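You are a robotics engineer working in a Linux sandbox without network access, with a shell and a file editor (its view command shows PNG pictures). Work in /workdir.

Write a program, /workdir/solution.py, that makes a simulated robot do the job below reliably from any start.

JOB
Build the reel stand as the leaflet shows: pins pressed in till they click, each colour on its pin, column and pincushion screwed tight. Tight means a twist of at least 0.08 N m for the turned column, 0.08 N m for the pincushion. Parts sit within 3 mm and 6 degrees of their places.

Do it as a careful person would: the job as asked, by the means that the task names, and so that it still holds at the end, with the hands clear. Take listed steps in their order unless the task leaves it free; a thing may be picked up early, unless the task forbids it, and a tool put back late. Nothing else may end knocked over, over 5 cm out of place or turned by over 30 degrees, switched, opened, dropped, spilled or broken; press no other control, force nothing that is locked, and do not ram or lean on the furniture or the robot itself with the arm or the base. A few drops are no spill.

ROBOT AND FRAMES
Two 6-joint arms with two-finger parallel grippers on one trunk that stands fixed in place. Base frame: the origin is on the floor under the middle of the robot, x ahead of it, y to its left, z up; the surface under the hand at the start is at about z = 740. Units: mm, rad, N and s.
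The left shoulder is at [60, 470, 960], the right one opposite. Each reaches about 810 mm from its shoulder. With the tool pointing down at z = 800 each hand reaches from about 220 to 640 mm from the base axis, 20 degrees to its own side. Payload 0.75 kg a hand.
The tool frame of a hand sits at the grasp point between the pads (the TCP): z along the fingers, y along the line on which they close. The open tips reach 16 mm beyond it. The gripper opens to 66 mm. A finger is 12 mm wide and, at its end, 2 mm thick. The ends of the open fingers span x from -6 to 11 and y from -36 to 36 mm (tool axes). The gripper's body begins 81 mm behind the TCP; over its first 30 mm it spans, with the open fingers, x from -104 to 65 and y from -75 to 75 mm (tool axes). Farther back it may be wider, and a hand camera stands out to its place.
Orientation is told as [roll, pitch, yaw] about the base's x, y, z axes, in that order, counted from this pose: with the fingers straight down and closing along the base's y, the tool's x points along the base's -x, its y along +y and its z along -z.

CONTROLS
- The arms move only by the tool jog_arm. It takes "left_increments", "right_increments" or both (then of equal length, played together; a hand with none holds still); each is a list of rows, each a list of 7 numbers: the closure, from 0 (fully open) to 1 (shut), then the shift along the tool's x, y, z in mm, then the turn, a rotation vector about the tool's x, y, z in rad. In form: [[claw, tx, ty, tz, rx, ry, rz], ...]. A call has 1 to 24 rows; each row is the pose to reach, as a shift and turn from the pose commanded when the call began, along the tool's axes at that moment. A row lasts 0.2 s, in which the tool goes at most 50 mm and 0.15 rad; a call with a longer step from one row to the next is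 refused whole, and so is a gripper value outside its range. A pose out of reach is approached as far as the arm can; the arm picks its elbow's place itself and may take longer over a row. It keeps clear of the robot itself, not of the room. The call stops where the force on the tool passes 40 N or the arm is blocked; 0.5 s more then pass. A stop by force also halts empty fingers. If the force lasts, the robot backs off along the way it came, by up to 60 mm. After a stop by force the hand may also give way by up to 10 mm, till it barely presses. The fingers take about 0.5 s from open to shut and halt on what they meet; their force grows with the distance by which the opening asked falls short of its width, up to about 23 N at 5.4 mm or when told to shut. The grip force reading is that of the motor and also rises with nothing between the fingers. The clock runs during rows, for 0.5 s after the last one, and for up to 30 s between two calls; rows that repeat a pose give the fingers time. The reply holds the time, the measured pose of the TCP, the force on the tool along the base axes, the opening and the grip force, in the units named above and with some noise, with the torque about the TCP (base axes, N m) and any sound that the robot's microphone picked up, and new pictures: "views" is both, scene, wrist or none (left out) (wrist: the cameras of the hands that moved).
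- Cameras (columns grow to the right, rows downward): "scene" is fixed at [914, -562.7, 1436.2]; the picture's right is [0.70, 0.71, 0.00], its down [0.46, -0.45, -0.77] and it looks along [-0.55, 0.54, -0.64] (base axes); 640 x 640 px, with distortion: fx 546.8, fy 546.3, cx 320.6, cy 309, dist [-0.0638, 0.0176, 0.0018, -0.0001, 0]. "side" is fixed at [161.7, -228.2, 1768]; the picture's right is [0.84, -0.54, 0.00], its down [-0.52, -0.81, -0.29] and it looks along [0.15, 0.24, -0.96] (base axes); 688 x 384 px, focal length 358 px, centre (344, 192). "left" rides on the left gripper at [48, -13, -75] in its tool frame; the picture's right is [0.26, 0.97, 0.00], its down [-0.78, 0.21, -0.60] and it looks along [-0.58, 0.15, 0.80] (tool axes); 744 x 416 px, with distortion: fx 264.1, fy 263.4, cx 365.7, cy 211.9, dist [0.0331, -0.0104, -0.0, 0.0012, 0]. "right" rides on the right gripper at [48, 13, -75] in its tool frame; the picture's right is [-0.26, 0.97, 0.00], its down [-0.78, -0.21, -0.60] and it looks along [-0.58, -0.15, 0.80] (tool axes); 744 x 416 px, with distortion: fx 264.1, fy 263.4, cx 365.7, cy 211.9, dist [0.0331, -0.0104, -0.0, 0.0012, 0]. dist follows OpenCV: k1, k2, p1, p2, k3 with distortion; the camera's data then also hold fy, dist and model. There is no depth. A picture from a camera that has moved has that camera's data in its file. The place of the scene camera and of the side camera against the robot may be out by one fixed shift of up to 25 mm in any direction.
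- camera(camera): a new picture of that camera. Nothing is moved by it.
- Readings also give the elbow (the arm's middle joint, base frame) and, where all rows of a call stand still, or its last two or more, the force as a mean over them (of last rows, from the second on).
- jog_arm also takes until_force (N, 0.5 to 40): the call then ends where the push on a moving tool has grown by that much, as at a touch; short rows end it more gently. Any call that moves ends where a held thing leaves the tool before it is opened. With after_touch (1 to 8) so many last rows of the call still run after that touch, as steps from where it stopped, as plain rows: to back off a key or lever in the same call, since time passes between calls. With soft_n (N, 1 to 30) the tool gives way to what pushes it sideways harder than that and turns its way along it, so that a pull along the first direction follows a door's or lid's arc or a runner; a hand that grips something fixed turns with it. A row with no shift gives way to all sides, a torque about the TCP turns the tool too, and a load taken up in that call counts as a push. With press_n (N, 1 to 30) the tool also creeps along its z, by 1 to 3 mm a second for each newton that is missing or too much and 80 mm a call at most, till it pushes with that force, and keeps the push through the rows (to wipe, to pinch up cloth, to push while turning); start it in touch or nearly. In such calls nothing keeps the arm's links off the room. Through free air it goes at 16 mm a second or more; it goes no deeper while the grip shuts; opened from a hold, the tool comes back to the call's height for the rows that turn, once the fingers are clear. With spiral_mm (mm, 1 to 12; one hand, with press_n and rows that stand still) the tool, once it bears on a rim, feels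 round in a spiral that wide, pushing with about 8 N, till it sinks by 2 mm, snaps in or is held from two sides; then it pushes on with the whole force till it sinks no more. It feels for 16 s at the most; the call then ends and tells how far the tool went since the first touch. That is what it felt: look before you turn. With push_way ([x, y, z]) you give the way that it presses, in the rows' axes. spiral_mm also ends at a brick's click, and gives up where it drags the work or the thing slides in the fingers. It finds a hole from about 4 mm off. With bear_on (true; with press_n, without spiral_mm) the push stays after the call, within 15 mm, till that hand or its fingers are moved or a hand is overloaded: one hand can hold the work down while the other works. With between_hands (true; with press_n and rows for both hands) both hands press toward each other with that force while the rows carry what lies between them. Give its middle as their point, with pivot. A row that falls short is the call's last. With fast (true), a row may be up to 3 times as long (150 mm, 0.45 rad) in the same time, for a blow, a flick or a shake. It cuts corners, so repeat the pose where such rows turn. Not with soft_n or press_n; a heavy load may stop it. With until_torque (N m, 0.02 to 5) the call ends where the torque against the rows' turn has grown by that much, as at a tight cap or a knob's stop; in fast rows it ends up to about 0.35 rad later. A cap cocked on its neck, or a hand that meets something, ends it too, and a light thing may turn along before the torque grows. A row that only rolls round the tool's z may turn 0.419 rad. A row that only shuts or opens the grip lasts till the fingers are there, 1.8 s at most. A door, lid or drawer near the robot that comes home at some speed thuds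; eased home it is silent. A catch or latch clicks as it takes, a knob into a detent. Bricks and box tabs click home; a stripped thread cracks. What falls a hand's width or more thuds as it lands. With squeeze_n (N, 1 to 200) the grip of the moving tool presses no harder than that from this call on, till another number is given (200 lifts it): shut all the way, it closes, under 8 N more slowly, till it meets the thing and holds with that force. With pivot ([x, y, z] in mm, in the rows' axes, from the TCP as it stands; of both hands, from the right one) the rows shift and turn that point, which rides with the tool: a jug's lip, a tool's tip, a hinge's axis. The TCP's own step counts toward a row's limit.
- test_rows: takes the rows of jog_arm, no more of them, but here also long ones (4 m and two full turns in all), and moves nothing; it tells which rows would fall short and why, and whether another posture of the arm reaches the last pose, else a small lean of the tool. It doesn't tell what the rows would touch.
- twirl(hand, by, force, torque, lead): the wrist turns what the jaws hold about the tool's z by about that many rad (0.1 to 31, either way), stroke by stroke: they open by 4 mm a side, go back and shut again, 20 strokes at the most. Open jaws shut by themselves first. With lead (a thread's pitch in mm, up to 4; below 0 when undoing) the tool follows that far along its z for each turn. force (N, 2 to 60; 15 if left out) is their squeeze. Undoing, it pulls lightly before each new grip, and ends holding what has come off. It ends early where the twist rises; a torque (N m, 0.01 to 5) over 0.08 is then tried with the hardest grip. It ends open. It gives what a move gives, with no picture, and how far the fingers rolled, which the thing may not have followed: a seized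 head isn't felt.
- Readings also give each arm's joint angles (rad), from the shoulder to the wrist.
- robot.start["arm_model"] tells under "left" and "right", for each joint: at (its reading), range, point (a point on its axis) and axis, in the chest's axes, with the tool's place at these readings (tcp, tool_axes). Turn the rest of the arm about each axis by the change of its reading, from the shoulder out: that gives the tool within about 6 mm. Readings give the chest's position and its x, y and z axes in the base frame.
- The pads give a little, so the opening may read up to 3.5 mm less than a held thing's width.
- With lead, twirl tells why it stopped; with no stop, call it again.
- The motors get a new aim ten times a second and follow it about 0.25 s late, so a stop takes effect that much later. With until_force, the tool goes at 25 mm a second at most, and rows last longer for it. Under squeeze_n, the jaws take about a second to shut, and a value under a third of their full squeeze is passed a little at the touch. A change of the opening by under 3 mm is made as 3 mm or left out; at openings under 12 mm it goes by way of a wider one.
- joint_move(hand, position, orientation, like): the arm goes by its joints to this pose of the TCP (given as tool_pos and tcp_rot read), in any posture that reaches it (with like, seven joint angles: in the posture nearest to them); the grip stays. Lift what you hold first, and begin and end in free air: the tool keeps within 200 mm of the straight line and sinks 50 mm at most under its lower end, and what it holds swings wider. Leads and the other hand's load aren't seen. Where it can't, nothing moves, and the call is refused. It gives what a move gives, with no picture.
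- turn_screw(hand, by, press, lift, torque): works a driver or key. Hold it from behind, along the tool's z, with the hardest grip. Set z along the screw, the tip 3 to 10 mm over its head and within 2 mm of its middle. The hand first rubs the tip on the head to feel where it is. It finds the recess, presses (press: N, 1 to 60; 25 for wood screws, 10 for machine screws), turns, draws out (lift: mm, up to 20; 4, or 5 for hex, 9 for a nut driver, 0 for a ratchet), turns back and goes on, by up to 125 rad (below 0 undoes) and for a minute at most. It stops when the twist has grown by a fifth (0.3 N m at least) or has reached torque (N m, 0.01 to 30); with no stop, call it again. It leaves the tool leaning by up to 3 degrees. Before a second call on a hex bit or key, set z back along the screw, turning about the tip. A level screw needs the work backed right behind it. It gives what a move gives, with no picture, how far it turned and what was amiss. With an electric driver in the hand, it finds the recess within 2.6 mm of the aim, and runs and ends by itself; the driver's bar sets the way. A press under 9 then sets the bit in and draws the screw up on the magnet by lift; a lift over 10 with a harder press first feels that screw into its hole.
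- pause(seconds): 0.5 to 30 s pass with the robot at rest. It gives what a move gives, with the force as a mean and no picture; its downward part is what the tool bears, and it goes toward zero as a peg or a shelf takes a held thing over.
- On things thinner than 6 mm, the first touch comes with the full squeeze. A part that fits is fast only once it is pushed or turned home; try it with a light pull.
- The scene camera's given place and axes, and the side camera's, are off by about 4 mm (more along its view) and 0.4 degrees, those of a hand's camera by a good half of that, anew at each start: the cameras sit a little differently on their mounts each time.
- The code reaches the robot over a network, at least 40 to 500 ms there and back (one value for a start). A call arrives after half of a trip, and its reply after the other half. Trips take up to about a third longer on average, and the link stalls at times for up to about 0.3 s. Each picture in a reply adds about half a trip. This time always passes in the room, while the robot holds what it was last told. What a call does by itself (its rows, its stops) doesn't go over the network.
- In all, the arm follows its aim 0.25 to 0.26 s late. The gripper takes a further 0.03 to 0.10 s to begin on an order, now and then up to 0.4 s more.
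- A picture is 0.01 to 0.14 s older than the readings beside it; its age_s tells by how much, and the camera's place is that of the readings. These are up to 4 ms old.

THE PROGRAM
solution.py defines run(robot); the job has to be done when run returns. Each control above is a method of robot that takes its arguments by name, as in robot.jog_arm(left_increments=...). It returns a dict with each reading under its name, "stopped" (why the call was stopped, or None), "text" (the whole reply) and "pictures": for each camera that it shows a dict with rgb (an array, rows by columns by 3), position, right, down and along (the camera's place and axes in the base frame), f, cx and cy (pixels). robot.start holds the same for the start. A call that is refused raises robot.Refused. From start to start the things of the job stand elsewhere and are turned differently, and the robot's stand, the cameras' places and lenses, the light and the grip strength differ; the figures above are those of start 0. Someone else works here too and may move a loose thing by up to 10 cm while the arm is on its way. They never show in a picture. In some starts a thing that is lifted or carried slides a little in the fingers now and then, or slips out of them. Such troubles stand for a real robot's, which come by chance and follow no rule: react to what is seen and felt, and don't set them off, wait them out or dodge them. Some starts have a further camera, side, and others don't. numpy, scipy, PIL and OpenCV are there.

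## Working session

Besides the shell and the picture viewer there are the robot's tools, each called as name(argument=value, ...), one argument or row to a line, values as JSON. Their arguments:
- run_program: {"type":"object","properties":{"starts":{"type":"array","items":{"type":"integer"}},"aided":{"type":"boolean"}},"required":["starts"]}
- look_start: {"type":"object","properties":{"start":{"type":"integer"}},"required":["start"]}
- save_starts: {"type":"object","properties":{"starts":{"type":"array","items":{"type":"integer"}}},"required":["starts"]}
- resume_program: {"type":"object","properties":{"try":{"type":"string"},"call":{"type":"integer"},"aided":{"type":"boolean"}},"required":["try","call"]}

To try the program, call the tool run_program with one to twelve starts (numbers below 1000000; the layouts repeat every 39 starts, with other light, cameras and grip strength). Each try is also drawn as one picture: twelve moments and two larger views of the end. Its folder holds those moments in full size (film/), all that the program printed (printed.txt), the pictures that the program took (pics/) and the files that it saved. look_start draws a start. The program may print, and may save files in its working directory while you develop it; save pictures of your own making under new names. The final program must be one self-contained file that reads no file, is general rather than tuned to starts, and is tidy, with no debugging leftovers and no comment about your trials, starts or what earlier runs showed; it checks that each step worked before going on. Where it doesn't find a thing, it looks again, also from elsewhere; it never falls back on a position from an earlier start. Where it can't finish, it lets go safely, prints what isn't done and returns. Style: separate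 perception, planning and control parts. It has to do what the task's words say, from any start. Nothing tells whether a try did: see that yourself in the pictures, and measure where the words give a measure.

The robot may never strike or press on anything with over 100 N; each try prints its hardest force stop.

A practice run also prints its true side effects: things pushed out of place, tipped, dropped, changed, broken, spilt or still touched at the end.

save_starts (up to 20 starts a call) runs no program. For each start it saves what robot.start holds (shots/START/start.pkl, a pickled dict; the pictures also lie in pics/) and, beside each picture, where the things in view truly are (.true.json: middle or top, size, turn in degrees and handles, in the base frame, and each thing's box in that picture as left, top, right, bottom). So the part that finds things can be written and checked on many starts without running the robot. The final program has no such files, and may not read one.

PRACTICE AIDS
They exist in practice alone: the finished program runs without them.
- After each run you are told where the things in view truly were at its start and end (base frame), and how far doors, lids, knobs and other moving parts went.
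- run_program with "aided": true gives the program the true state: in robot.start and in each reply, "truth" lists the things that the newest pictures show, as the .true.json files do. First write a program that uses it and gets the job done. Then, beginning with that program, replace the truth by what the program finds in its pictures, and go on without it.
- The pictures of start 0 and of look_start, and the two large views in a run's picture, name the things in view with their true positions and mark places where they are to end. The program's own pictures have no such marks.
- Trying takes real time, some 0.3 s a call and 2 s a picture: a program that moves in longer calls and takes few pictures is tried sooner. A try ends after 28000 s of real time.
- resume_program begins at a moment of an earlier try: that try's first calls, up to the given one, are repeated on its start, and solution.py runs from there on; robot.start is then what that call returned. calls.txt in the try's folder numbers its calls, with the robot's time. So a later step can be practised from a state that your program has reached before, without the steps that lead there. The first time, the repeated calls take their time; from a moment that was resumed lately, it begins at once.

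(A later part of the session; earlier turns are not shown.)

```bash
cd /workdir; sed -n '/CHECKPOINT survey/,$p' runs/013_start12/dev.log | cut -c1-190
```

```text
CHECKPOINT survey call 11
hop left 2.0660405406732845 5.002032522624271
#12 t54 travel r rows9 err[-1.7 -0.4 -1.5] mrad[ 1.  -4.6  9.  -2.  -4.5 -4.6] open66.0
#13 t59 travel l rows19 err[-1.   2.  -1.2] mrad[ 2.5 -2.3  8.2 -2.4 -0.3 -1.6] open20.4
#13 see l q0.86 n372 tool[0.1 0.5 0.1] base[-0.29 -0.89] -0.005 | pin 1 q0.91 n54 d[ 0.  0. -0.] [-0.  0.  0.] 0.1s
#14 t62 approach l rows8 err[ 0.5  1.6 -0.4] mrad[ 1.1 -0.3  2.   5.2  0.5 -1.9] open20.4
#14 see l q0.81 n317 tool[-0.1 -0.   0.4] base[ 0.08 -1.34] -0.003 | pin 1 q0.77 n69 d[ 0.1 -0.1 -0.1] [ 0.1  0.  -0. ] 0.1s
#15 t64 approach l rows6 err[ 0.5 -0.3  0.7] mrad[-0.7  1.6 -5.7  2.5  4.8 -2.3] open20.4
#15 see l q0.81 n323 tool[-0.1 -0.  -0.2] base[ 0.19 -1.62] -0.002 | pin 1 q0.78 n69 d[ 0.1 -0.1 -0.1] [0.  0.1 0. ] 0.1s
#17 t68 glide l rows7 err[-1.8  1.1 -2. ] mrad[ 0.1 -2.9 12.8 -2.  -6.7 -0.5] open4.8
#18 t71 travel l rows10 err[-2.1  0.2 -0.9] mrad[-2.1 -3.8 10.4 -1.7 -5.1 -2.1] open4.8
#18 see l q0.76 n427 tool[ 0.  -0.2  0.8] base[ 0.53 -1.24] -0.001 | pin 1 q0.30 n20 d[ 2.4 -0.1  0.3] [ 0.3  3.3 -0. ] 0.1s
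#19 t73 approach l rows6 err[-0.1 -0.1  0.7] mrad[-0.3  1.8 -6.3  0.5  8.1  0.1] open4.8
#19 see l q0.76 n435 tool[-0.  -0.3 -0.3] base[ 0.47 -1.42] -0.001 | pin 1 q0.31 n23 d[0.1 0.  0. ] [ 0.1 -0.1  0. ] 0.1s
#20 t76 approach l rows6 err[ 0.8  0.7 -1.1] mrad[ 0.7  0.3  3.5  3.8 -5.   1.2] open4.8
#20 see l q0.71 n424 tool[-0.2  0.3 -0.2] base[ 0.54 -1.53] 0.001 | pin 1 q0.40 n15 d[-1.9 -0.  -0.1] [ 0.  -2.5 -0. ] 0.1s
#21 t78 approach l rows6 err[-0.2  2.7 -2.5] mrad[ 1.8 -2.  12.3  2.2 -4.8 -0.1] open4.8
#22 t80 approach l rows6 err[-0.5  0.4 -1.1] mrad[-0.  -1.   5.7 -0.9 -4.2 -2.1] open4.8
#23 t82 approach l rows6 err[ 0.8 -1.8 -0.1] mrad[ -1.    5.7 -10.3   1.    0.8  -1.1] open4.8
lined miss [ 0.94 -1.93 11.56] tilt [-0.16  0.16] F None T [0.02, 0.02, -0.03] open 4.8 32.3
#24 t84 glide l rows4 err[ 0.7 -1.4  1.6] mrad[-0.7 -0.3 -4.7  0.8 -0.7 -1.4] open4.8
lag 1.6 miss [ 0.82 -1.57  9.79] tilt [-0.21  0.25] F None T [0.2, 0.07, -0.02] open 4.8 32.1
#25 t86 glide l rows4 err[ 1.  -1.8  5. ] mrad[-0.7 -5.6 -5.9  0.6  2.9 -1.1] open4.8
lag 5.0 miss [ 1.15 -2.07  9.68] tilt [-0.31  0.39] F None T [0.18, 0.08, 0.03] open 4.8 32.0
#26 t88 travel l rows4 err[-0.4 -0.3 -1.5] mrad[-1.4  2.3  0.8  1.3 -2.8  0.8] open4.8
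#26 see l q0.76 n430 tool[-0.1  0.3 -0.1] base[ 0.62 -1.35] -0.000 | pin 1 q0.12 n16 d[ 0.1 -0.2 -0.2] [ 0.3  0.8 -0. ] 0.1s
#27 t90 approach l rows6 err[ 1.   0.  -0.1] mrad[ 0.6  2.2 -4.1  2.7  1.4  2.4] open4.8
#27 see l q0.77 n426 tool[ 0.2 -0.5  0.5] base[ 0.72 -1.43] -0.002 | pin 1 q0.35 n20 d[ 0.9 -0.2  0.2] [ 0.3  1.4 -0.1] 0.1s
#28 t92 approach l rows6 err[ 0.4 -0.2  0.4] mrad[ 0.9  0.7 -2.9 -1.6  1.8  3.1] open4.8
#28 see l q0.72 n426 tool[-0.6  0.9 -1.1] base[ 0.52 -1.6 ] 0.001 | pin 1 q0.39 n18 d[-0.7  0.2 -0.1] [-0.3 -1.   0.1] 0.1s
#29 t95 approach l rows6 err[-0.8  2.1 -2.9] mrad[ 0.4  1.2  7.3  1.8 -1.2 -0. ] open4.8
#30 t97 approach l rows6 err[-1.5  2.1 -2.8] mrad[ 0.   0.8  7.5  0.2  1.4 -1.1] open4.8
#31 t99 approach l rows6 err[-1.3  1.1 -1.5] mrad[-0.2 -1.8  8.5 -1.6 -3.2  0.9] open4.8
lined miss [-1.39  1.12 10.24] tilt [ 0.19 -0.1 ] F None T [0.02, -0.02, -0.02] open 4.8 32.3
#32 t101 glide l rows4 err[-1.2  1.   1.1] mrad[-0.3 -5.2  6.  -1.5  2.9  0.7] open4.8
lag 1.1 miss [-1.36  1.1   9.31] tilt [ 0.19 -0.12] F None T [0.16, 0.1, 0.0] open 4.8 32.2
#33 t102 glide l rows4 err[-1.1  0.9  4.5] mrad[-0.2 -9.7  2.8 -1.4 10.6  0.7] open4.8
lag 4.5 miss [-1.26  1.    9.21] tilt [ 0.19 -0.12] F None T [0.15, 0.06, 0.0] open 4.8 32.3
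#34 t104 travel l rows4 err[-1.   1.5 -3.2] mrad[-0.5  4.2  2.2  1.8  2.9 -1.5] open4.8
#34 see l q0.77 n434 tool[ 0.4 -0.5  0.5] base[ 0.63 -1.54] -0.001 | pin 1 q0.32 n25 d[ 2.1 -0.2  0.2] [ 0.3  3.  -0.1] 0.1s
#35 t107 approach l rows6 err[ 0.6  0.4 -0.3] mrad[ 0.6 -0.4  1.8  2.3 -2.8  3.1] open4.8
#35 see l q0.67 n437 tool[-0.2  0.2 -0. ] base[ 0.51 -1.72] 0.002 | pin 1 q0.22 n23 d[-0.1 -0.   0. ] [ 0.1 -0.3 -0. ] 0.1s
#36 t109 approach l rows6 err[0.9 0.6 0.4] mrad[ 1.2 -0.  -1.6  2.3  2.2 -1.1] open4.8
#36 see l q0.70 n442 tool[ 0.2 -0.1  0.2] base[ 0.47 -1.66] 0.001 | pin 1 q0.26 n23 d[-0.4  0.1 -0. ] [-0.1 -0.6  0. ] 0.1s
#37 t111 approach l rows6 err[ 0.3  0.2 -0.2] mrad[ 1.   1.9 -3.  -1.1  2.9 -0.8] open4.8
lined miss [ 0.26  0.2  11.47] tilt [ 0.12 -0.04] F None T [0.04, 0.02, -0.06] open 4.8 32.6
#38 t113 glide l rows4 err[ 0.3 -0.   1.3] mrad[ 0.8 -0.5 -3.6 -1.3  4.9 -0.6] open4.8
lag 1.3 miss [ 0.25 -0.04  9.47] tilt [0.09 0.02] F None T [0.11, 0.01, -0.02] open 4.8 31.8
#39 t115 glide l rows4 err[ 0.5 -0.2  4.6] mrad[ 0.9 -6.  -4.6 -1.2  9.6 -2.3] open4.8
lag 4.6 miss [ 0.48 -0.26  9.29] tilt [0.04 0.11] F None T [0.2, 0.07, -0.01] open 4.8 32.0
#40 see l q0.71 n431 tool[-0.2  0.  -0.1] base[ 0.52 -1.65] -0.000 | pin 1 q0.35 n20 d[-1.1 -0.  -0.3] [ 0. -1. -0.] 0.1s
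seen miss [ 1.1  -1.82  9.87] tilt [-0.54  1.06] F [-0.9, 1.36, 8.85] T [0.21, 0.06, -0.03] open 4.8 31.5
TRUE [([493.0, 275.0, 774.0], 0, -90.0), ([493.0, 220.0, 774.0], 0, -90.0), ([493.0, 165.0, 774.0], 0, -90.0), ([400.0, 2.0, 800.0], 2, -106.0)]
CHECKPOINT in_red call 40
F8 miss [ 1.24 -2.09 10.46] tilt [-0.59  1.17] F [1.81, -2.28, 8.11] T [0.05, 0.05, -0.02] open 4.8 32.5
F12 miss [ 0.9  -1.62  9.87] tilt [-0.54  1.06] F [0.2, 0.63, 9.08] T [-0.07, -0.09, -0.03] open 4.8 31.2
F16 miss [ 0.94 -1.62  9.74] tilt [-0.49  1.23] F [3.06, -3.36, 14.55] T [0.06, -0.03, 0.01] open 4.8 32.3
F20 miss [ 0.27 -0.74  9.17] tilt [-0.52  1.08] F [2.48, -1.7, 17.22] T [-0.09, -0.09, -0.04] open 4.8 31.6
F24 miss [-4.44  7.59 -2.87] tilt [ 0.77 -0.75] F [0.16, 1.46, 16.85] T [0.05, -0.05, 0.0] open 4.8 32.3
#46 see l q0.72 n366 tool[ 0.1  0.  -0.2] base[ 0.38 -0.81] 0.000 | pin 1 q0.34 n6 d[ 0.8  0.1 -0.3] [-0.3  2.5  0.1] 0.1s
seen miss [-4.9   7.71 -2.8 ] tilt [ 1.78 -3.06] F [2.37, -2.92, 0.59] T [0.04, 0.0, 0.01] open 4.8 31.6
TRUE [([493.0, 275.0, 774.0], 0, -90.0), ([493.0, 220.0, 774.0], 0, -90.0), ([493.0, 165.0, 774.0], 0, -90.0), ([390.0, 18.0, 794.0], 41, -115.0)]
#49 t131 glide l rows7 err[-1.6  0.7 -2.9] mrad[-0.5  3.4  3.3 -3.4  0.6  1. ] open19.7
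#49 see l q0.74 n526 tool[0.1 0.1 0.6] base[ 0.5  -1.26] 0.001 | pin 1 q0.00 n57 d[-0.1  0.  -0.1] [-0.1 -0.2 -0. ] 0.1s
pin [[-0.    0.    1.  ]
 [-0.14  0.53  1.46]]
TRUE [([493.0, 275.0, 774.0], 0, -90.0), ([493.0, 220.0, 774.0], 0, -90.0), ([493.0, 165.0, 774.0], 0, -90.0), ([432.0, 128.0, 749.0], 90, -108.0)]
CHECKPOINT free_red call 49
#50 t133 glide l rows4 err[-2.8 -0.  -2.1] mrad[-2.4 -0.6  8.  -4.5 -2.  -2.7] open19.7
#52 t136 approach l rows6 err[-0.2 -0.4 -0.5] mrad[-0.2  2.4 -2.8 -1.5  1.5  1.1] open0.0
#52 see l q0.74 n490 tool[ 0.2 -0.   0.2] base[ 0.51 -1.3 ] 0.001 | pin 1 q0.00 n33 d[0. 0. 0.] [0. 0. 0.] 0.1s
#53 t139 approach l rows6 err[ 0.2  0.2 -0.1] mrad[ 0.5 -0.1  0.4 -0.1  0.   2.1] open0.0
#53 see l q0.74 n490 tool[ 0.1 -0.1 -0.2] base[ 0.5  -1.31] 0.001 | pin 1 q0.00 n34 d[0. 0. 0.] [0. 0. 0.] 0.1s
#54 t141 glide l rows5 err[-0.2  0.3 -0.2] mrad[ 0.4 -0.9  2.3 -1.3 -1.   1.2] open0.0
touch tip [-0.05  0.13 -2.42] F None
F8 tip [-4.12  4.72 -9.39] F [-1.26, 1.8, 0.7]
#57 t146 glide l rows5 err[-1.9  1.2 -2.6] mrad[ 0.3 -1.2 10.8 -4.9 -2.7 -0.7] open0.0
#57 see l q0.76 n528 tool[ 0.2 -0.1 -0.5] base[ 0.45 -1.26] 0.002 | pin 1 q0.00 n51 d[-0.2  0.1 -0.1] [-0.3 -0.6 -0. ] 0.1s
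pin [[-0.01  0.01  1.  ]
 [-0.26  0.67  1.39]]
TRUE [([493.0, 275.0, 774.0], 0, -90.0), ([493.0, 220.0, 774.0], 0, -90.0), ([493.0, 165.0, 774.0], 0, -90.0), ([432.0, 128.0, 749.0], 90, -108.0)]
hop left 2.4875299722357775 20.00606081573313
#58 t150 travel l rows12 err[ 0.8 -0.5  1.4] mrad[-1.2 -3.4  1.6  2.  -6.1 -0.1] open20.1
#58 see l q0.98 n198 tool[-0.2 -0.   0. ] base[ 0.23 -1.25] 0.003 | pin 2 q0.92 n51 d[ 0.  0. -0.] [-0.2 -0.  -0. ] 0.1s
#59 t153 approach l rows8 err[ 0.4  2.5 -1. ] mrad[ 5.2  0.3  3.2 -2.9  0.2  4.9] open20.1
#59 see l q0.88 n238 tool[-0.3 -0.2 -0.1] base[ 0.22 -1.44] 0.003 | pin 2 q0.91 n66 d[ 0.1 -0.1 -0.1] [ 0.2 -0.1  0. ] 0.1s
#60 t155 approach l rows6 err[-0.8 -0.2  0.5] mrad[-2.1 -2.3  2.   4.6  0.2  0.3] open20.1
#60 see l q0.92 n240 tool[ 0.1  0.4 -0.2] base[ 0.12 -1.59] 0.004 | pin 2 q0.93 n66 d[ 0.1 -0.2 -0.2] [0.2 0.1 0. ] 0.1s
#62 t159 glide l rows7 err[-0.3  1.5 -1.3] mrad[ 0.2  0.2  3.3  7.6 -2.  -7.1] open4.8
#63 t162 travel l rows11 err[-0.3 -0.  -0.1] mrad[-0.   0.1 -0.4 -1.5  1.5  8. ] open4.8
#63 see l q0.75 n403 tool[-0.1  0.5 -0.7] base[ 0.21 -0.62] 0.002 | pin 2 q0.48 n29 d[ 0.4 -0.5  0.1] [ 0.7  0.7 -0.3] 0.1s
#64 t164 approach l rows6 err[0.9 1.5 0.2] mrad[ 2.5 -0.2 -1.2  0.6  4.8 -0.8] open4.8
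#64 see l q0.73 n381 tool[ 0.6 -0.7  1. ] base[ 0.11 -0.46] 0.002 | pin 2 q0.57 n30 d[ 0.1  0.1 -0. ] [-0.1  0.3  0.1] 0.1s
#65 t167 approach l rows6 err[ 0.  -0.1 -0.7] mrad[ -0.9  -2.4   8.5   3.6 -11.7  -4. ] open4.8
#65 see l q0.71 n377 tool[-0.1  0.2  0.1] base[ 0.11 -0.47] 0.001 | pin 2 q0.50 n30 d[ 0.4  0.3 -0.1] [-0.4  0.8  0.2] 0.1s
lined miss [-0.01  0.52 11.07] tilt [ 0.   -0.71] F None T [0.03, 0.06, -0.01] open 4.8 32.3
#66 t169 glide l rows4 err[-0.3  0.  -0. ] mrad[-0.2 -0.2  0.1 -1.   1.3  0.4] open4.8
lag -0.0 miss [-0.62  0.79  8.24] tilt [ 0.38 -0.9 ] F None T [0.04, -0.13, 0.02] open 4.8 32.0
#67 t170 glide l rows4 err[-0.3 -0.  -0.2] mrad[-0.3  0.4 -0.3 -0.4  1.1  1.2] open4.8
lag -0.2 miss [-0.53  0.78  4.55] tilt [ 0.34 -0.94] F None T [-0.02, 0.0, 0.03] open 4.8 32.0
#68 t172 glide l rows4 err[-0.1 -0.   0.2] mrad[ 0.3  0.2 -1.4 -2.   2.1  2.5] open4.8
lag 0.2 miss [-0.37  0.74  1.43] tilt [ 0.38 -0.89] F None T [0.05, 0.03, 0.04] open 4.8 31.8
#69 t174 glide l rows4 err[ 0.1 -0.5  3.5] mrad[-0.1 -4.6 -3.  -1.5  6.7  1.8] open4.8
lag 3.5 miss [-0.16  0.26  1.24] tilt [ 0.29 -0.82] F None T [0.1, 0.08, 0.1] open 4.8 32.3
#70 see l q0.69 n326 tool[ 0.2 -0.3  0.1] base[-0.01 -0.51] -0.002 | pin 2 q0.55 n11 d[-0.1 -0.1  0. ] [ 0.1 -0.2 -0.1] 0.1s
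seen miss [-0.41  0.38  1.05] tilt [ 0.29 -0.48] F [-2.06, 2.14, 6.57] T [0.13, 0.09, 0.02] open 4.8 32.0
TRUE [([493.0, 275.0, 774.0], 0, -90.0), ([493.0, 220.0, 774.0], 0, -90.0), ([488.0, 5.0, 792.0], 1, -60.0), ([432.0, 128.0, 749.0], 90, -108.0)]
CHECKPOINT in_green call 70
F8 miss [-0.15  0.07  1.31] tilt [ 0.13 -0.36] F [0.99, -1.32, 6.91] T [-0.07, -0.13, 0.01] open 4.8 31.9
F12 miss [-0.16  0.09  1.08] tilt [ 0.28 -0.21] F [2.18, -2.12, 10.63] T [-0.07, -0.18, 0.0] open 4.8 31.6
F16 miss [-0.11  0.23  0.99] tilt [ 0.16 -0.16] F [4.08, -3.36, 12.97] T [-0.04, -0.05, -0.02] open 4.8 32.0
F20 miss [-1.4   2.1  -0.21] tilt [ 0.59 -0.63] F [2.49, -2.41, 15.91] T [-0.14, -0.2, -0.02] open 4.8 32.0
F24 miss [-1.4   2.24 -1.  ] tilt [ 0.6 -0.7] F [3.03, -3.15, 19.32] T [-0.06, -0.1, -0.03] open 4.8 31.9
#76 see l q0.74 n318 tool[-0.4  0.4 -0.4] base[ 0.04 -0.47] 0.001 | pin 2 q0.61 n10 d[-0.1 -0.2 -0.3] [ 0.6  0.  -0.2] 0.1s
seen miss [-2.25  2.44 -0.74] tilt [ 1.21 -0.39] F [-1.25, 0.81, 1.84] T [-0.02, 0.09, -0.04] open 4.8 31.8
TRUE [([493.0, 275.0, 774.0], 0, -90.0), ([493.0, 220.0, 774.0], 0, -90.0), ([486.0, 7.0, 791.0], 7, -59.0), ([432.0, 128.0, 749.0], 90, -108.0)]
#79 t190 glide l rows7 err[-0.8  0.9  0.3] mrad[ 1.5 -3.3  4.5 -5.9  1.4  2.8] open19.7
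#79 see l q0.79 n421 tool[ 0.2 -0.1  0.2] base[-0.14 -0.6 ] 0.002 | pin 2 q0.78 n55 d[ 0.2 -0.2 -0.4] [ 0.   0.7 -0. ] 0.1s
pin [[ 0.01 -0.    1.  ]
 [ 0.44 -0.1   1.12]]
TRUE [([493.0, 275.0, 774.0], 0, -90.0), ([493.0, 220.0, 774.0], 0, -90.0), ([488.0, 5.0, 792.0], 0, -65.0), ([432.0, 128.0, 749.0], 90, -108.0)]
CHECKPOINT free_green call 79
#80 t192 glide l rows5 err[-3.  -0.5 -1.1] mrad[-3.9  0.8  0.2 -0.7  7.8 -2.3] open19.7
#82 t196 approach l rows6 err[-0.4 -0.7  0.3] mrad[-1.6  2.7 -6.7  1.3  6.1 -2.6] open0.0
#82 see l q0.81 n408 tool[-0.2  0.2  0.3] base[-0.16 -0.74] 0.001 | pin 2 q0.82 n38 d[ 0.2  0.  -0. ] [ 0.1  0.1 -0. ] 0.1s
#83 t198 approach l rows6 err[ 0.6 -0.1  1.4] mrad[ 1.1 -2.3  0.2 -2.  -1.2  3.2] open0.0
#83 see l q0.81 n401 tool[-0.3  0.1 -0.8] base[-0.18 -0.95] 0.001 | pin 2 q0.83 n41 d[ 0.1 -0.1  0. ] [ 0.2  0.1 -0. ] 0.1s
#84 t200 glide l rows5 err[ 1.3 -1.7  4.7] mrad[ 0.9 -7.   0.7 -5.1 -7.7  4.1] open0.0
touch tip [ 0.74 -1.37  1.95] F None
F8 tip [ 0.3  -2.07  1.51] F [3.15, -3.45, 9.01]
F12 tip [-0.77 -0.67  1.14] F [-1.59, 0.94, 11.88]
#87 jog_arm None ['heard: snap']
F16 tip [-0.15  0.23  0.67] F [1.18, -0.37, 14.58]
F20 tip [-0.22  0.39  0.43] F [0.44, 0.52, 19.53]
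F24 tip [-0.51  0.8   0.33] F [0.31, -0.11, 23.11]
F28 tip [-0.23  0.68  0.23] F [3.42, -2.65, 27.34]
F32 tip [-1.07  1.38 -1.25] F [4.43, -4.51, 31.62]
F36 tip [-1.01  1.19 -0.36] F [1.24, -0.67, 35.1]
#94 t216 glide l rows4 err[-0.5  0.9  0.1] mrad[ 2.  -3.5  5.8 -5.7 -0.7  8.8] open0.0
#94 see l q0.80 n419 tool[ 0.3 -0.2  0.1] base[-0.27 -0.56] 0.004 | pin 2 q0.82 n56 d[-0.2  0.1 -0.8] [-0.7 -1.1  0. ] 0.1s
pin [[-0.01  0.01  1.  ]
 [ 0.72 -0.27  0.33]]
TRUE [([493.0, 275.0, 774.0], 0, -90.0), ([493.0, 220.0, 774.0], 0, -90.0), ([488.0, 5.0, 791.0], 0, -66.0), ([432.0, 128.0, 749.0], 90, -108.0)]
cpu 19.878548426
```

```bash
cd /workdir; sed -n '/CHECKPOINT survey/,$p' runs/013_start129/dev.log | grep -v '^left_\|^right_\|^chest\|^time' | cut -c1-330
```

```text
CHECKPOINT survey call 11
hop right 2.1003054800824796 9.99126659777986
#12 t55 travel r rows11 err[-1.4 -3.5 -1. ] mrad[-4.4 -4.5 10.9  0.7  0.5 -1. ] open38.1
#12 see r q0.84 n231 tool[ 0.  -0.5  0.7] base[-0.11  0.76] 0.003 0.1s
#13 t58 approach r rows8 err[-0.2  0.4 -1.7] mrad[ 0.5  6.9 -7.7  0.6  7.7 -1.1] open38.1
#13 see r q0.77 n283 tool[ 0.1  0.2 -0.5] base[-0.07  0.67] 0.008 | column q0.75 n180 d[ 0.  -0.1  0.3] [ 0.1 -0.1 -0.7] 0.1s
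#14 t60 approach r rows7 err[-0.5  0.8  1.2] mrad[ 1.1 -4.8  5.2  2.3 -5.5  1. ] open38.1
#14 see r q0.76 n284 tool[0.7 0.1 0.2] base[-0.22  0.75] 0.009 | column q0.75 n176 d[-0.2 -0.2  0.2] [-0.  -0.   0.2] 0.1s
#16 t63 glide r rows5 err[-1.9 -0.8 -0.7] mrad[ 0.6 -4.  10.   0.6 -3.9  2.3] open23.4
#17 t66 travel r rows10 err[-1.7 -2.5 -3.9] mrad[-1.2  2.4  7.1  1.2  4.1  1.4] open23.4
#17 see r q0.85 n400 tool[-0.2 -0.3  0.7] base[-0.1   0.11] -0.001 | column q0.83 n134 d[-1.4 -0.6  0.1] [ 0.7 -0.3 -0.1] 0.1s
#18 t68 approach r rows6 err[-0.8  0.4  1.3] mrad[ 1.  -2.  -0.6  1.6  3.4  2.3] open23.4
#18 see r q0.81 n395 tool[ 0.1  0.1 -0.6] base[-0.06  0.08] -0.001 | column q0.75 n134 d[-0.   0.   0.1] [-0.   0.1  0. ] 0.1s
#19 t71 approach r rows6 err[-0.3  0.7 -1.4] mrad[ 1.9  0.5  4.1 -2.1 -7.8  1.8] open23.4
#19 see r q0.78 n399 tool[-0.2 -0.   0.7] base[0.02 0.06] -0.001 | column q0.72 n134 d[-0.   0.   0.1] [-0.  0.  0.] 0.1s
#20 t73 approach r rows6 err[-0.8  1.  -1. ] mrad[ 2.1  2.6 -1.7 -0.2 -0.3  1.9] open23.4
#21 t75 approach r rows6 err[0.4 0.1 0.8] mrad[-0.5  0.5 -3.7  0.3  2.9 -0.6] open23.4
CHECKPOINT over call 21
lined miss [ 0.44  0.18 16.34] tilt [-0.   -0.03] F None T [-0.04, 0.07, -0.06] open 23.4 32.9
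#22 t76 glide r rows4 err[-0.  -0.7 -0.4] mrad[-0.  -4.2  9.8 -2.2 -8.7  1.4] open23.4
lag -0.4 miss [ 0.19 -0.61 12.1 ] tilt [-0.2  -0.06] F None T [0.11, -0.02, -0.01] open 23.4 32.6
#23 t78 glide r rows4 err[-0.5 -1.4 -0.5] mrad[-0.9 -2.8  6.6 -0.2 -0.8  0. ] open23.4
lag -0.5 miss [-0.6  -1.53  9.05] tilt [0.11 0.13] F None T [0.06, 0.02, -0.01] open 23.4 33.0
#24 t80 glide r rows4 err[-0.5 -0.8 -0.9] mrad[ 0.1 -0.8  4.4 -0.9 -1.   1.6] open23.4
lag -0.9 miss [-0.64 -0.93  5.6 ] tilt [0.08 0.13] F None T [-0.13, 0.14, -0.02] open 23.4 33.3
#25 t81 glide r rows4 err[-0.4 -0.7  2.8] mrad[-0.2 -5.4  0.5 -0.7  7.   1.7] open23.4
lag 2.8 miss [-0.48 -0.86  6.27] tilt [0.07 0.1 ] F None T [-0.14, 0.16, -0.04] open 23.4 32.4
#26 see r q0.76 n413 tool[ 0.2 -0.1 -0.5] base[-0.1  -0.28] -0.003 | column q0.68 n135 d[0.  0.1 0. ] [-0.1  0.   0. ] 0.1s
seen miss [-0.16 -0.62  5.7 ] tilt [0.13 0.11] F [-3.12, -3.7, 6.84] T [-0.12, 0.14, 0.01] open 23.4 33.2
TRUE [([443.0, -40.0, 828.0], 0, -75.0)]
CHECKPOINT on call 26
#27 twirl the twist at the wrist rose to the torque asked for ['fingers rolled: 1.169', 'strokes: 2', 'stopped: the twist at the wrist rose to the torque asked for']
fingers rolled: 1.169
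strokes: 2
stopped: the twist at the wrist rose to the torque asked for
twirl miss [-4.62 -2.23 -1.49] tilt [ 2.62 -0.94] F [-0.25, -0.14, 0.3] T [0.05, 0.0, -0.06] open 57.0 0.1
#28 twirl the twist at the wrist rose to the torque asked for ['fingers rolled: 0.873', 'strokes: 2', 'stopped: the twist at the wrist rose to the torque asked for']
fingers rolled: 0.873
strokes: 2
stopped: the twist at the wrist rose to the torque asked for
twirl miss [-5.38 -5.11 -5.32] tilt [ 1.95 -0.08] F [0.11, 0.48, 0.05] T [0.04, 0.03, -0.08] open 37.8 0.1
#29 twirl None ['fingers rolled: 2.758', 'strokes: 4']
fingers rolled: 2.758
strokes: 4
twirl miss [14.11 31.04 -3.81] tilt [ -2.49 -20.32] F [-3.58, -3.51, 0.11] T [-0.05, 0.01, 0.0] open 65.9 0.1
#30 twirl the twist at the wrist rose to the torque asked for ['fingers rolled: 0.506', 'strokes: 3', 'stopped: the twist at the wrist rose to the torque asked for']
fingers rolled: 0.506
strokes: 3
stopped: the twist at the wrist rose to the torque asked for
twirl miss [-10.17   9.84 -13.75] tilt [ 8.04 -8.21] F [-3.81, -3.7, 0.08] T [0.07, 0.03, 0.03] open 65.9 0.0
cpu 18.803553194
```

```bash
cd /workdir; sed -n '/CHECKPOINT survey/,$p' runs/013_start90/dev.log | cut -c1-170 | grep -v ' see \|glide'; echo; sed -n '/CHECKPOINT survey/,$p' runs/013_start51/dev.log | cut -c1-250 | grep -v ' see \|glide' | head -40
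```

```text
CHECKPOINT survey call 11
hop left 2.0659510554733753 5.000761389505744
#12 t54 travel r rows9 err[-1.9 -0.5  1. ] mrad[  0.1 -13.1   8.7  -1.4  -4.4  -4.2] open66.0
#13 t58 travel l rows19 err[-0.2  3.8 -2.8] mrad[ 5.8 -1.8 13.1 -2.5 -5.4  0.4] open20.4
#14 t61 approach l rows8 err[-0.3  2.9 -1.2] mrad[ 2.5 -0.5  4.8  3.7  3.1  2.2] open20.4
#15 t63 approach l rows6 err[ 0.7 -1.5 -0.6] mrad[-1.9  4.  -5.3  2.2 -2.6 -2.3] open20.4
#18 t70 travel l rows10 err[-0.1 -0.9  1.4] mrad[-1.1 -2.8  0.7  0.2 -2.4  1.2] open4.7
#19 t72 approach l rows6 err[ 0.6  1.5 -0.7] mrad[ 2.4 -3.7  9.6  0.  -6.9  0.5] open4.7
#20 t74 approach l rows6 err[-0.3  1.3 -2.2] mrad[-0.1  0.1  7.4  3.3 -4.5  1.7] open4.7
#21 t76 approach l rows6 err[-0.2  1.  -1.5] mrad[ 1.   1.6  1.7 -0.8  0.8 -1.6] open4.7
#22 t78 approach l rows6 err[ 1.  -1.8  1.6] mrad[ -1.3   4.  -13.1   2.8   6.1   1.1] open4.7
#23 t80 approach l rows6 err[-0.7 -0.5 -0.6] mrad[-1.2  3.6 -5.1 -1.1  4.5  2. ] open4.7
lined miss [-0.76 -0.47 11.08] tilt [ 0.14 -0.1 ] F None T [0.04, 0.0, -0.02] open 4.7 28.1
lag 1.3 miss [-0.01 -1.11  9.53] tilt [-0.02  0.13] F None T [0.0, 0.05, -0.03] open 4.7 28.2
lag 4.7 miss [ 0.07 -1.22  9.43] tilt [-0.    0.14] F None T [0.16, 0.12, -0.04] open 4.7 28.0
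#26 t86 travel l rows4 err[-1.7  1.1 -3.7] mrad[-0.5  6.8 -1.  -2.3  6.4  0.6] open4.7
#27 t88 approach l rows6 err[-0.3  1.4 -1.2] mrad[ 0.3 -0.5  4.8  2.3 -0.4 -0. ] open4.7
#28 t90 approach l rows6 err[-0.4  1.3 -1.5] mrad[ 1.5  3.  -1.2 -2.4  5.9  2.8] open4.7
#29 t92 approach l rows6 err[ 0.4  0.  -0.8] mrad[-0.2  3.3 -3.8  2.6  2.1 -0.1] open4.7
lined miss [ 0.47  0.14 10.94] tilt [-0.07 -0.15] F None T [0.06, -0.04, -0.04] open 4.7 27.9
lag 1.3 miss [ 0.79 -0.38  9.48] tilt [-0.12  0.17] F None T [0.11, 0.05, 0.0] open 4.7 28.1
lag 4.7 miss [ 1.2  -1.    9.43] tilt [-0.2   0.27] F None T [0.18, 0.1, -0.01] open 4.7 27.9
#32 t97 travel l rows4 err[-1.   1.9 -4. ] mrad[ 0.6  6.8 -0.1 -0.6  6.   0.8] open4.7
#33 t99 approach l rows6 err[ 0.5  1.5 -0.3] mrad[ 1.2 -1.5  3.8  3.3  0.5  0.7] open4.7
#34 t102 approach l rows6 err[-0.1  0.1 -2.5] mrad[ 0.5  3.9  1.2 -1.8 -3.9 -0.4] open4.7
#35 t104 approach l rows6 err[-0.9  0.  -2.4] mrad[-1.1  3.9  0.8 -0.5 -1.6 -2.1] open4.7
#36 t106 approach l rows6 err[ 0.1 -0.7  2.2] mrad[-0.5 -5.8  4.3 -0.3 -5.3  1.7] open4.7
#37 t108 approach l rows6 err[ 0.7 -0.8 -0.1] mrad[-0.6  3.1 -5.7  2.5  0.9 -1.8] open4.7
lined miss [ 0.77 -0.77 11.64] tilt [-0.16  0.01] F None T [0.02, 0.07, -0.03] open 4.7 27.9
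lag 1.7 miss [ 0.65 -0.74  9.89] tilt [-0.17  0.02] F None T [0.12, 0.09, 0.02] open 4.7 27.7
lag 5.2 miss [ 0.77 -1.01  9.88] tilt [-0.23  0.12] F None T [0.19, 0.08, 0.01] open 4.7 27.5
seen miss [ 0.4  -0.4   9.34] tilt [-0.29  0.27] F [-2.56, 3.68, 8.05] T [0.16, 0.1, 0.01] open 4.7 28.2
TRUE [([493.0, 275.0, 774.0], 0, -90.0), ([493.0, 220.0, 774.0], 0, -90.0), ([493.0, 165.0, 774.0], 0, -90.0), ([399.0, 4.0, 800.0], 2, -105.0)]
CHECKPOINT in_red call 40
pin [[0.   0.   1.  ]
 [0.4  0.05 1.52]]
TRUE [([493.0, 275.0, 774.0], 0, -90.0), ([493.0, 220.0, 774.0], 0, -90.0), ([493.0, 165.0, 774.0], 0, -90.0), ([392.0, 73.0, 749.0], 90, 117.0)]
CHECKPOINT free_red call 43
#46 t122 approach l rows6 err[-0.3 -0.6  0.3] mrad[-0.5  0.1 -1.1 -1.9  0.1 -0. ] open0.0
#47 t124 approach l rows6 err[-0.  -0.5  0.2] mrad[-0.6  0.9 -2.3  0.1  0.3 -0.6] open0.0
touch tip [-0.06  0.02 -2.02] F None
F8 tip [-2.41  3.38 -7.43] F [0.27, -0.38, 1.0]
F12 tip [ -5.73   7.53 -16.9 ] F [-2.53, 3.52, 0.85]
pin [[-0.04 -0.    1.  ]
 [-0.11 -0.34  1.36]]
TRUE [([493.0, 275.0, 774.0], 0, -90.0), ([493.0, 220.0, 774.0], 0, -90.0), ([493.0, 165.0, 774.0], 0, -90.0), ([392.0, 73.0, 749.0], 90, 117.0)]
hop left 2.4866155396571528 20.0172141212859
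#53 t136 travel l rows12 err[-2.7 -3.4 -0.4] mrad[-9.7 -0.1  1.   4.9 -1.2 -8.7] open20.0
#54 t139 approach l rows8 err[ 0.2  2.  -1.5] mrad[ 1.2  0.4  3.8  8.  -4.8  1.2] open20.0
#55 t141 approach l rows6 err[-0.   0.3  0.2] mrad[ 1.8 -0.7  1.2 -5.4  0.5  5.1] open20.0
#58 t148 travel l rows11 err[-2.6  1.6 -6.3] mrad[-1.4  3.3 13.   0.1 -5.9  3.8] open4.7
#59 t150 approach l rows6 err[ 0.   1.1 -3.6] mrad[ 1.5  6.6 -2.  -1.2  2.2  3. ] open4.7
#60 t152 approach l rows6 err[-0.7  0.5  0.6] mrad[-1.3 -4.1  5.8  4.3 -1.  -1.6] open4.7
#61 t154 approach l rows6 err[-0.5  0.4  0.2] mrad[-0.2 -3.8  7.2  0.3 -4.6 -1.3] open4.7
#62 t156 approach l rows6 err[ 0.4 -1.1  2.1] mrad[-0.7 -2.  -2.2  0.1 -0.9  1.1] open4.7
#63 t158 approach l rows6 err[-2.4  1.9 -1.5] mrad[-0.8 -3.   8.2  0.1  5.9  1.3] open4.7
lined miss [-2.61  2.24 10.22] tilt [ 0.39 -0.48] F None T [0.01, -0.01, -0.05] open 4.7 28.0
lag 1.8 miss [-0.19  0.23  9.99] tilt [-0.07 -0.04] F None T [0.1, 0.13, -0.05] open 4.7 27.8
lag 4.4 miss [ 0.77 -0.57  9.13] tilt [-0.29  0.14] F None T [0.18, 0.16, -0.04] open 4.7 28.3
#66 t163 travel l rows4 err[-0.2  0.8 -1.8] mrad[ 0.9  1.9  1.6 -1.1  0.3  7. ] open4.7
#67 t166 approach l rows6 err[-0.8  1.1 -2.6] mrad[ 1.2  3.4  0.3 -4.5  3.9  5.7] open4.7
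#68 t168 approach l rows6 err[1.8 0.2 0.7] mrad[ 1.   0.9 -2.8  6.4 -1.8 -4.6] open4.7
#69 t170 approach l rows6 err[-0.4  0.9 -1. ] mrad[-0.5 -0.   2.9  4.6  0.3 -8.4] open4.7
#70 t172 approach l rows6 err[-1.3 -0.4  1.7] mrad[-1.5 -5.6  5.1 -2.2 -0.2  2.3] open4.7
#71 t174 approach l rows6 err[-1.5  0.4 -2. ] mrad[-1.5  0.4  5.   1.  -1.3 -0.7] open4.7
lined miss [-1.58  0.53  9.74] tilt [ 0.13 -0.16] F None T [0.1, -0.01, -0.01] open 4.7 27.8
lag 0.7 miss [-0.77 -0.78  8.91] tilt [-0.07  0.11] F None T [0.04, 0.04, 0.01] open 4.7 28.3
lag 4.1 miss [ 0.01 -0.76  8.82] tilt [-0.23  0.18] F None T [0.15, 0.14, 0.0] open 4.7 27.9
#74 t179 travel l rows4 err[-1.   1.  -1.2] mrad[-0.5 -3.   9.6  2.2 -5.   0. ] open4.7
#75 t181 approach l rows6 err[-2.8  1.5 -4. ] mrad[-1.7  0.2 11.2 -0.  -1.5 -1.7] open4.7
#76 t183 approach l rows6 err[0.8 0.4 1. ] mrad[-0.5 -2.1  1.5  8.8 -1.8 -7.4] open4.7
#77 t186 approach l rows6 err[-0.2  0.4  2.6] mrad[ 0.8 -8.8  9.5 -2.5 -5.8  7.2] open4.7
lined miss [-0.06  0.3  14.27] tilt [-0.22  0.22] F None T [-0.06, -0.03, -0.06] open 4.7 28.3
lag 0.6 miss [-0.09 -0.16  8.8 ] tilt [-0.07  0.09] F None T [0.05, 0.01, 0.0] open 4.7 28.0
lag 1.0 miss [ 0.28 -1.    5.69] tilt [-0.12  0.14] F None T [0.01, 0.02, 0.02] open 4.7 27.7
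lag 0.9 miss [ 0.66 -0.58  2.09] tilt [-0.14  0.05] F None T [0.04, 0.03, -0.01] open 4.7 28.1
lag 3.1 miss [ 1.07 -1.45  0.77] tilt [0.02 0.04] F None T [0.1, 0.07, -0.03] open 4.7 28.5
seen miss [ 0.54 -0.57  0.49] tilt [0.25 0.72] F [-4.09, 4.62, 4.33] T [0.07, 0.09, -0.02] open 4.7 27.8
TRUE [([493.0, 275.0, 774.0], 0, -90.0), ([493.0, 220.0, 774.0], 0, -90.0), ([488.0, 5.0, 792.0], 0, -61.0), ([392.0, 73.0, 749.0], 90, 117.0)]
CHECKPOINT in_green call 82
pin [[ 0.01  0.    1.  ]
 [ 0.37 -0.4   1.12]]
TRUE [([493.0, 275.0, 774.0], 0, -90.0), ([493.0, 220.0, 774.0], 0, -90.0), ([488.0, 5.0, 792.0], 0, -61.0), ([392.0, 73.0, 749.0], 90, 117.0)]
CHECKPOINT free_green call 85
#88 t203 approach l rows6 err[ 1.2 -0.3  2. ] mrad[ 1.4 -1.2 -3.5 -1.4  0.4 -1.6] open0.0
#89 t205 approach l rows6 err[ 1.5 -1.2  1.4] mrad[ 0.9  2.1 -7.  -1.5 -1.9  6.1] open0.0
touch tip [ 1.17 -1.03  1.73] F None
F8 tip [-0.18  0.55  1.31] F [-2.86, 2.79, 6.58]
F12 tip [-0.06  0.5   0.39] F [-0.24, 0.08, 9.51]
#93 jog_arm None ['heard: snap']
F16 tip [0.44 0.04 0.51] F [-1.03, 1.22, 15.85]
F20 tip [0.15 0.34 0.43] F [-0.4, 0.74, 18.98]
F24 tip [0.25 0.34 0.33] F [1.71, -2.38, 22.85]
F28 tip [0.14 0.53 0.23] F [2.35, -2.37, 27.03]
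F32 tip [-0.06  0.83  0.13] F [3.54, -3.78, 31.34]
F36 tip [-0.16  1.03  0.03] F [4.46, -4.37, 35.28]
pin [[-0.01  0.01  1.  ]
 [ 0.79 -0.62  0.31]]
TRUE [([493.0, 275.0, 774.0], 0, -90.0), ([493.0, 220.0, 774.0], 0, -90.0), ([488.0, 5.0, 791.0], 0, -60.0), ([392.0, 73.0, 749.0], 90, 117.0)]
cpu 20.786885332

CHECKPOINT survey call 11
hop left 2.0658749198182145 4.999327728189952
#12 t56 travel r rows9 err[-1.5  0.  -1.3] mrad[ 2.6 -0.5  4.5 -2.3  1.3 -5.9] open65.9
#13 t61 travel l rows19 err[ 0.4  1.3 -1.5] mrad[ 2.5  2.6  0.2 -0.5  0.6 -3.6] open19.5
#14 t64 approach l rows8 err[ 0.6  2.1 -0.9] mrad[ 3.1 -0.4  4.   1.3 -1.7  2.7] open19.5
#15 t66 approach l rows7 err[-0.1 -0.1 -0.1] mrad[-0.9  0.1  0.1  1.9 -0.2 -2.1] open19.5
#18 t73 travel l rows10 err[-1.9 -0.1 -2.6] mrad[-2.6  3.1  2.6 -0.5 -0.8 -3.1] open4.7
#19 t75 approach l rows6 err[-0.2 -0.1 -1.2] mrad[-0.9  1.8  0.8  1.4 -2.3 -1.4] open4.7
#20 t78 approach l rows6 err[ 0.2 -0.6  1.6] mrad[-0.5 -2.4 -0.8  0.4 -0.2  0.1] open4.7
#21 t80 approach l rows6 err[-0.2  0.7 -0.2] mrad[-0.2 -4.1  8.8  2.1 -6.2  3.8] open4.7
#22 t82 approach l rows6 err[1.2 0.3 0.7] mrad[ 1.9  0.9 -4.1  0.5  3.2 -0.7] open4.7
#23 t84 approach l rows6 err[ 0.8  0.9 -0.3] mrad[ 1.4  4.  -7.2  2.1  8.7  1.4] open4.7
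lined miss [ 0.79  1.08 11.45] tilt [ 0.09 -0.32] F None T [0.02, 0.0, -0.06] open 4.7 25.2
lag 0.5 miss [1.18 0.84 8.74] tilt [ 0.07 -0.27] F None T [0.1, 0.03, -0.01] open 4.7 25.0
lag 3.0 miss [ 1.91 -0.92  7.67] tilt [-0.14  0.17] F None T [0.22, 0.0, 0.0] open 4.7 24.6
#26 t89 travel l rows4 err[ 0.3  2.1 -1.4] mrad[ 2.3 -0.3  5.   1.2  0.7 -0.6] open4.7
#27 t92 approach l rows6 err[ 0.2  1.  -1.1] mrad[1.2 1.8 0.  0.6 2.3 1.4] open4.7
#28 t94 approach l rows6 err[-0.7  1.2 -0.7] mrad[-0.4 -1.4  4.8  2.2  0.4 -2.6] open4.7
#29 t96 approach l rows6 err[ 0.3 -1.   1.2] mrad[-0.5 -0.5 -2.7 -0.5 -0.5 -3.4] open4.7
#30 t98 approach l rows6 err[ 0.4 -0.1  0.9] mrad[-0.2 -4.1  5.4  2.4 -7.2  0.6] open4.7
#31 t100 approach l rows6 err[-0.1 -0.7  1.1] mrad[-0.1 -2.4  1.3 -2.6 -3.   0.6] open4.7
lined miss [-0.05 -0.91 12.78] tilt [-0.03  0.27] F None T [0.05, -0.01, -0.04] open 4.7 24.9
lag 1.2 miss [-0.11 -1.42  9.38] tilt [-0.04  0.41] F None T [0.08, 0.05, 0.0] open 4.7 24.5
lag 4.0 miss [ 0.17 -1.58  8.67] tilt [-0.17  0.45] F None T [0.14, 0.11, 0.01] open 4.7 25.2
#34 t105 travel l rows4 err[-1.3  1.8 -2.6] mrad[-0.4 -0.8 10.2  1.3 -4.2  1.7] open4.7
#35 t108 approach l rows6 err[0.1 0.5 0.6] mrad[ 1.5 -3.3  4.7 -3.  -3.3  4.7] open4.7
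#36 t110 approach l rows6 err[ 1.   1.  -0.4] mrad[ 1.4  2.2 -3.5  3.6  5.3 -1.3] open4.7
#37 t112 approach l rows6 err[ 0.   1.6 -2.2] mrad[ 1.1  0.9  5.9  2.1 -3.4  0.2] open4.7
#38 t114 approach l rows6 err[-0.3  2.1 -2.7] mrad[ 0.5  2.9  3.1  3.9  2.3 -1.7] open4.7
#39 t117 approach l rows6 err[ 1.1 -1.   0.9] mrad[-0.5  2.8 -8.4  3.5  4.1 -0.3] open4.7
lined miss [ 1.21 -0.94 12.59] tilt [-0.19 -0.03] F None T [0.03, 0.0, -0.05] open 4.7 25.5
lag 0.9 miss [ 0.52 -0.52  9.08] tilt [-0.12  0.09] F None T [0.06, 0.01, -0.01] open 4.7 24.8
lag 5.3 miss [ 0.89 -1.17 10.02] tilt [-0.24  0.25] F None T [0.15, 0.07, -0.02] open 4.7 25.4
seen miss [ 0.54 -0.04  8.99] tilt [-0.3  -0.16] F [-1.66, 2.66, 7.35] T [0.14, 0.08, 0.0] open 4.7 25.2
TRUE [([493.0, 275.0, 774.0], 0, -90.0), ([493.0, 220.0, 774.0], 0, -90.0), ([493.0, 165.0, 774.0], 0, -90.0), ([398.0, 4.0, 800.0], 2, -105.0)]
CHECKPOINT in_red call 42
#43 jog_arm stopped in row 3 (left hand): it sank and bears again, or is held from two sides; the commanded pose is now the measured one ['the left tool went since the first touch: [-0.5, -0.2, -16.1]', 'stopped in row 3 (left hand): it sank and bear
Traceback (most recent call last):
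  File "solution.py", line 1519, in run
    try: (globals().get('experiment') or _run)(PROXY)
```

```bash
cd /workdir; python - <<'E'
import cv2,numpy as np
ims=[cv2.imread(f'runs/013_start12/see/{n:04d}.jpg')[150:700,450:1050] for n in (18,20,36)]+[cv2.imread(f'runs/013_start12/see/{n:04d}.jpg')[150:700,450:1050] for n in (40,63,65)]
cv2.imwrite('v/a.png',np.vstack([np.hstack(ims[:3]),np.hstack(ims[3:])]))
E
```

```text
(no output)
```

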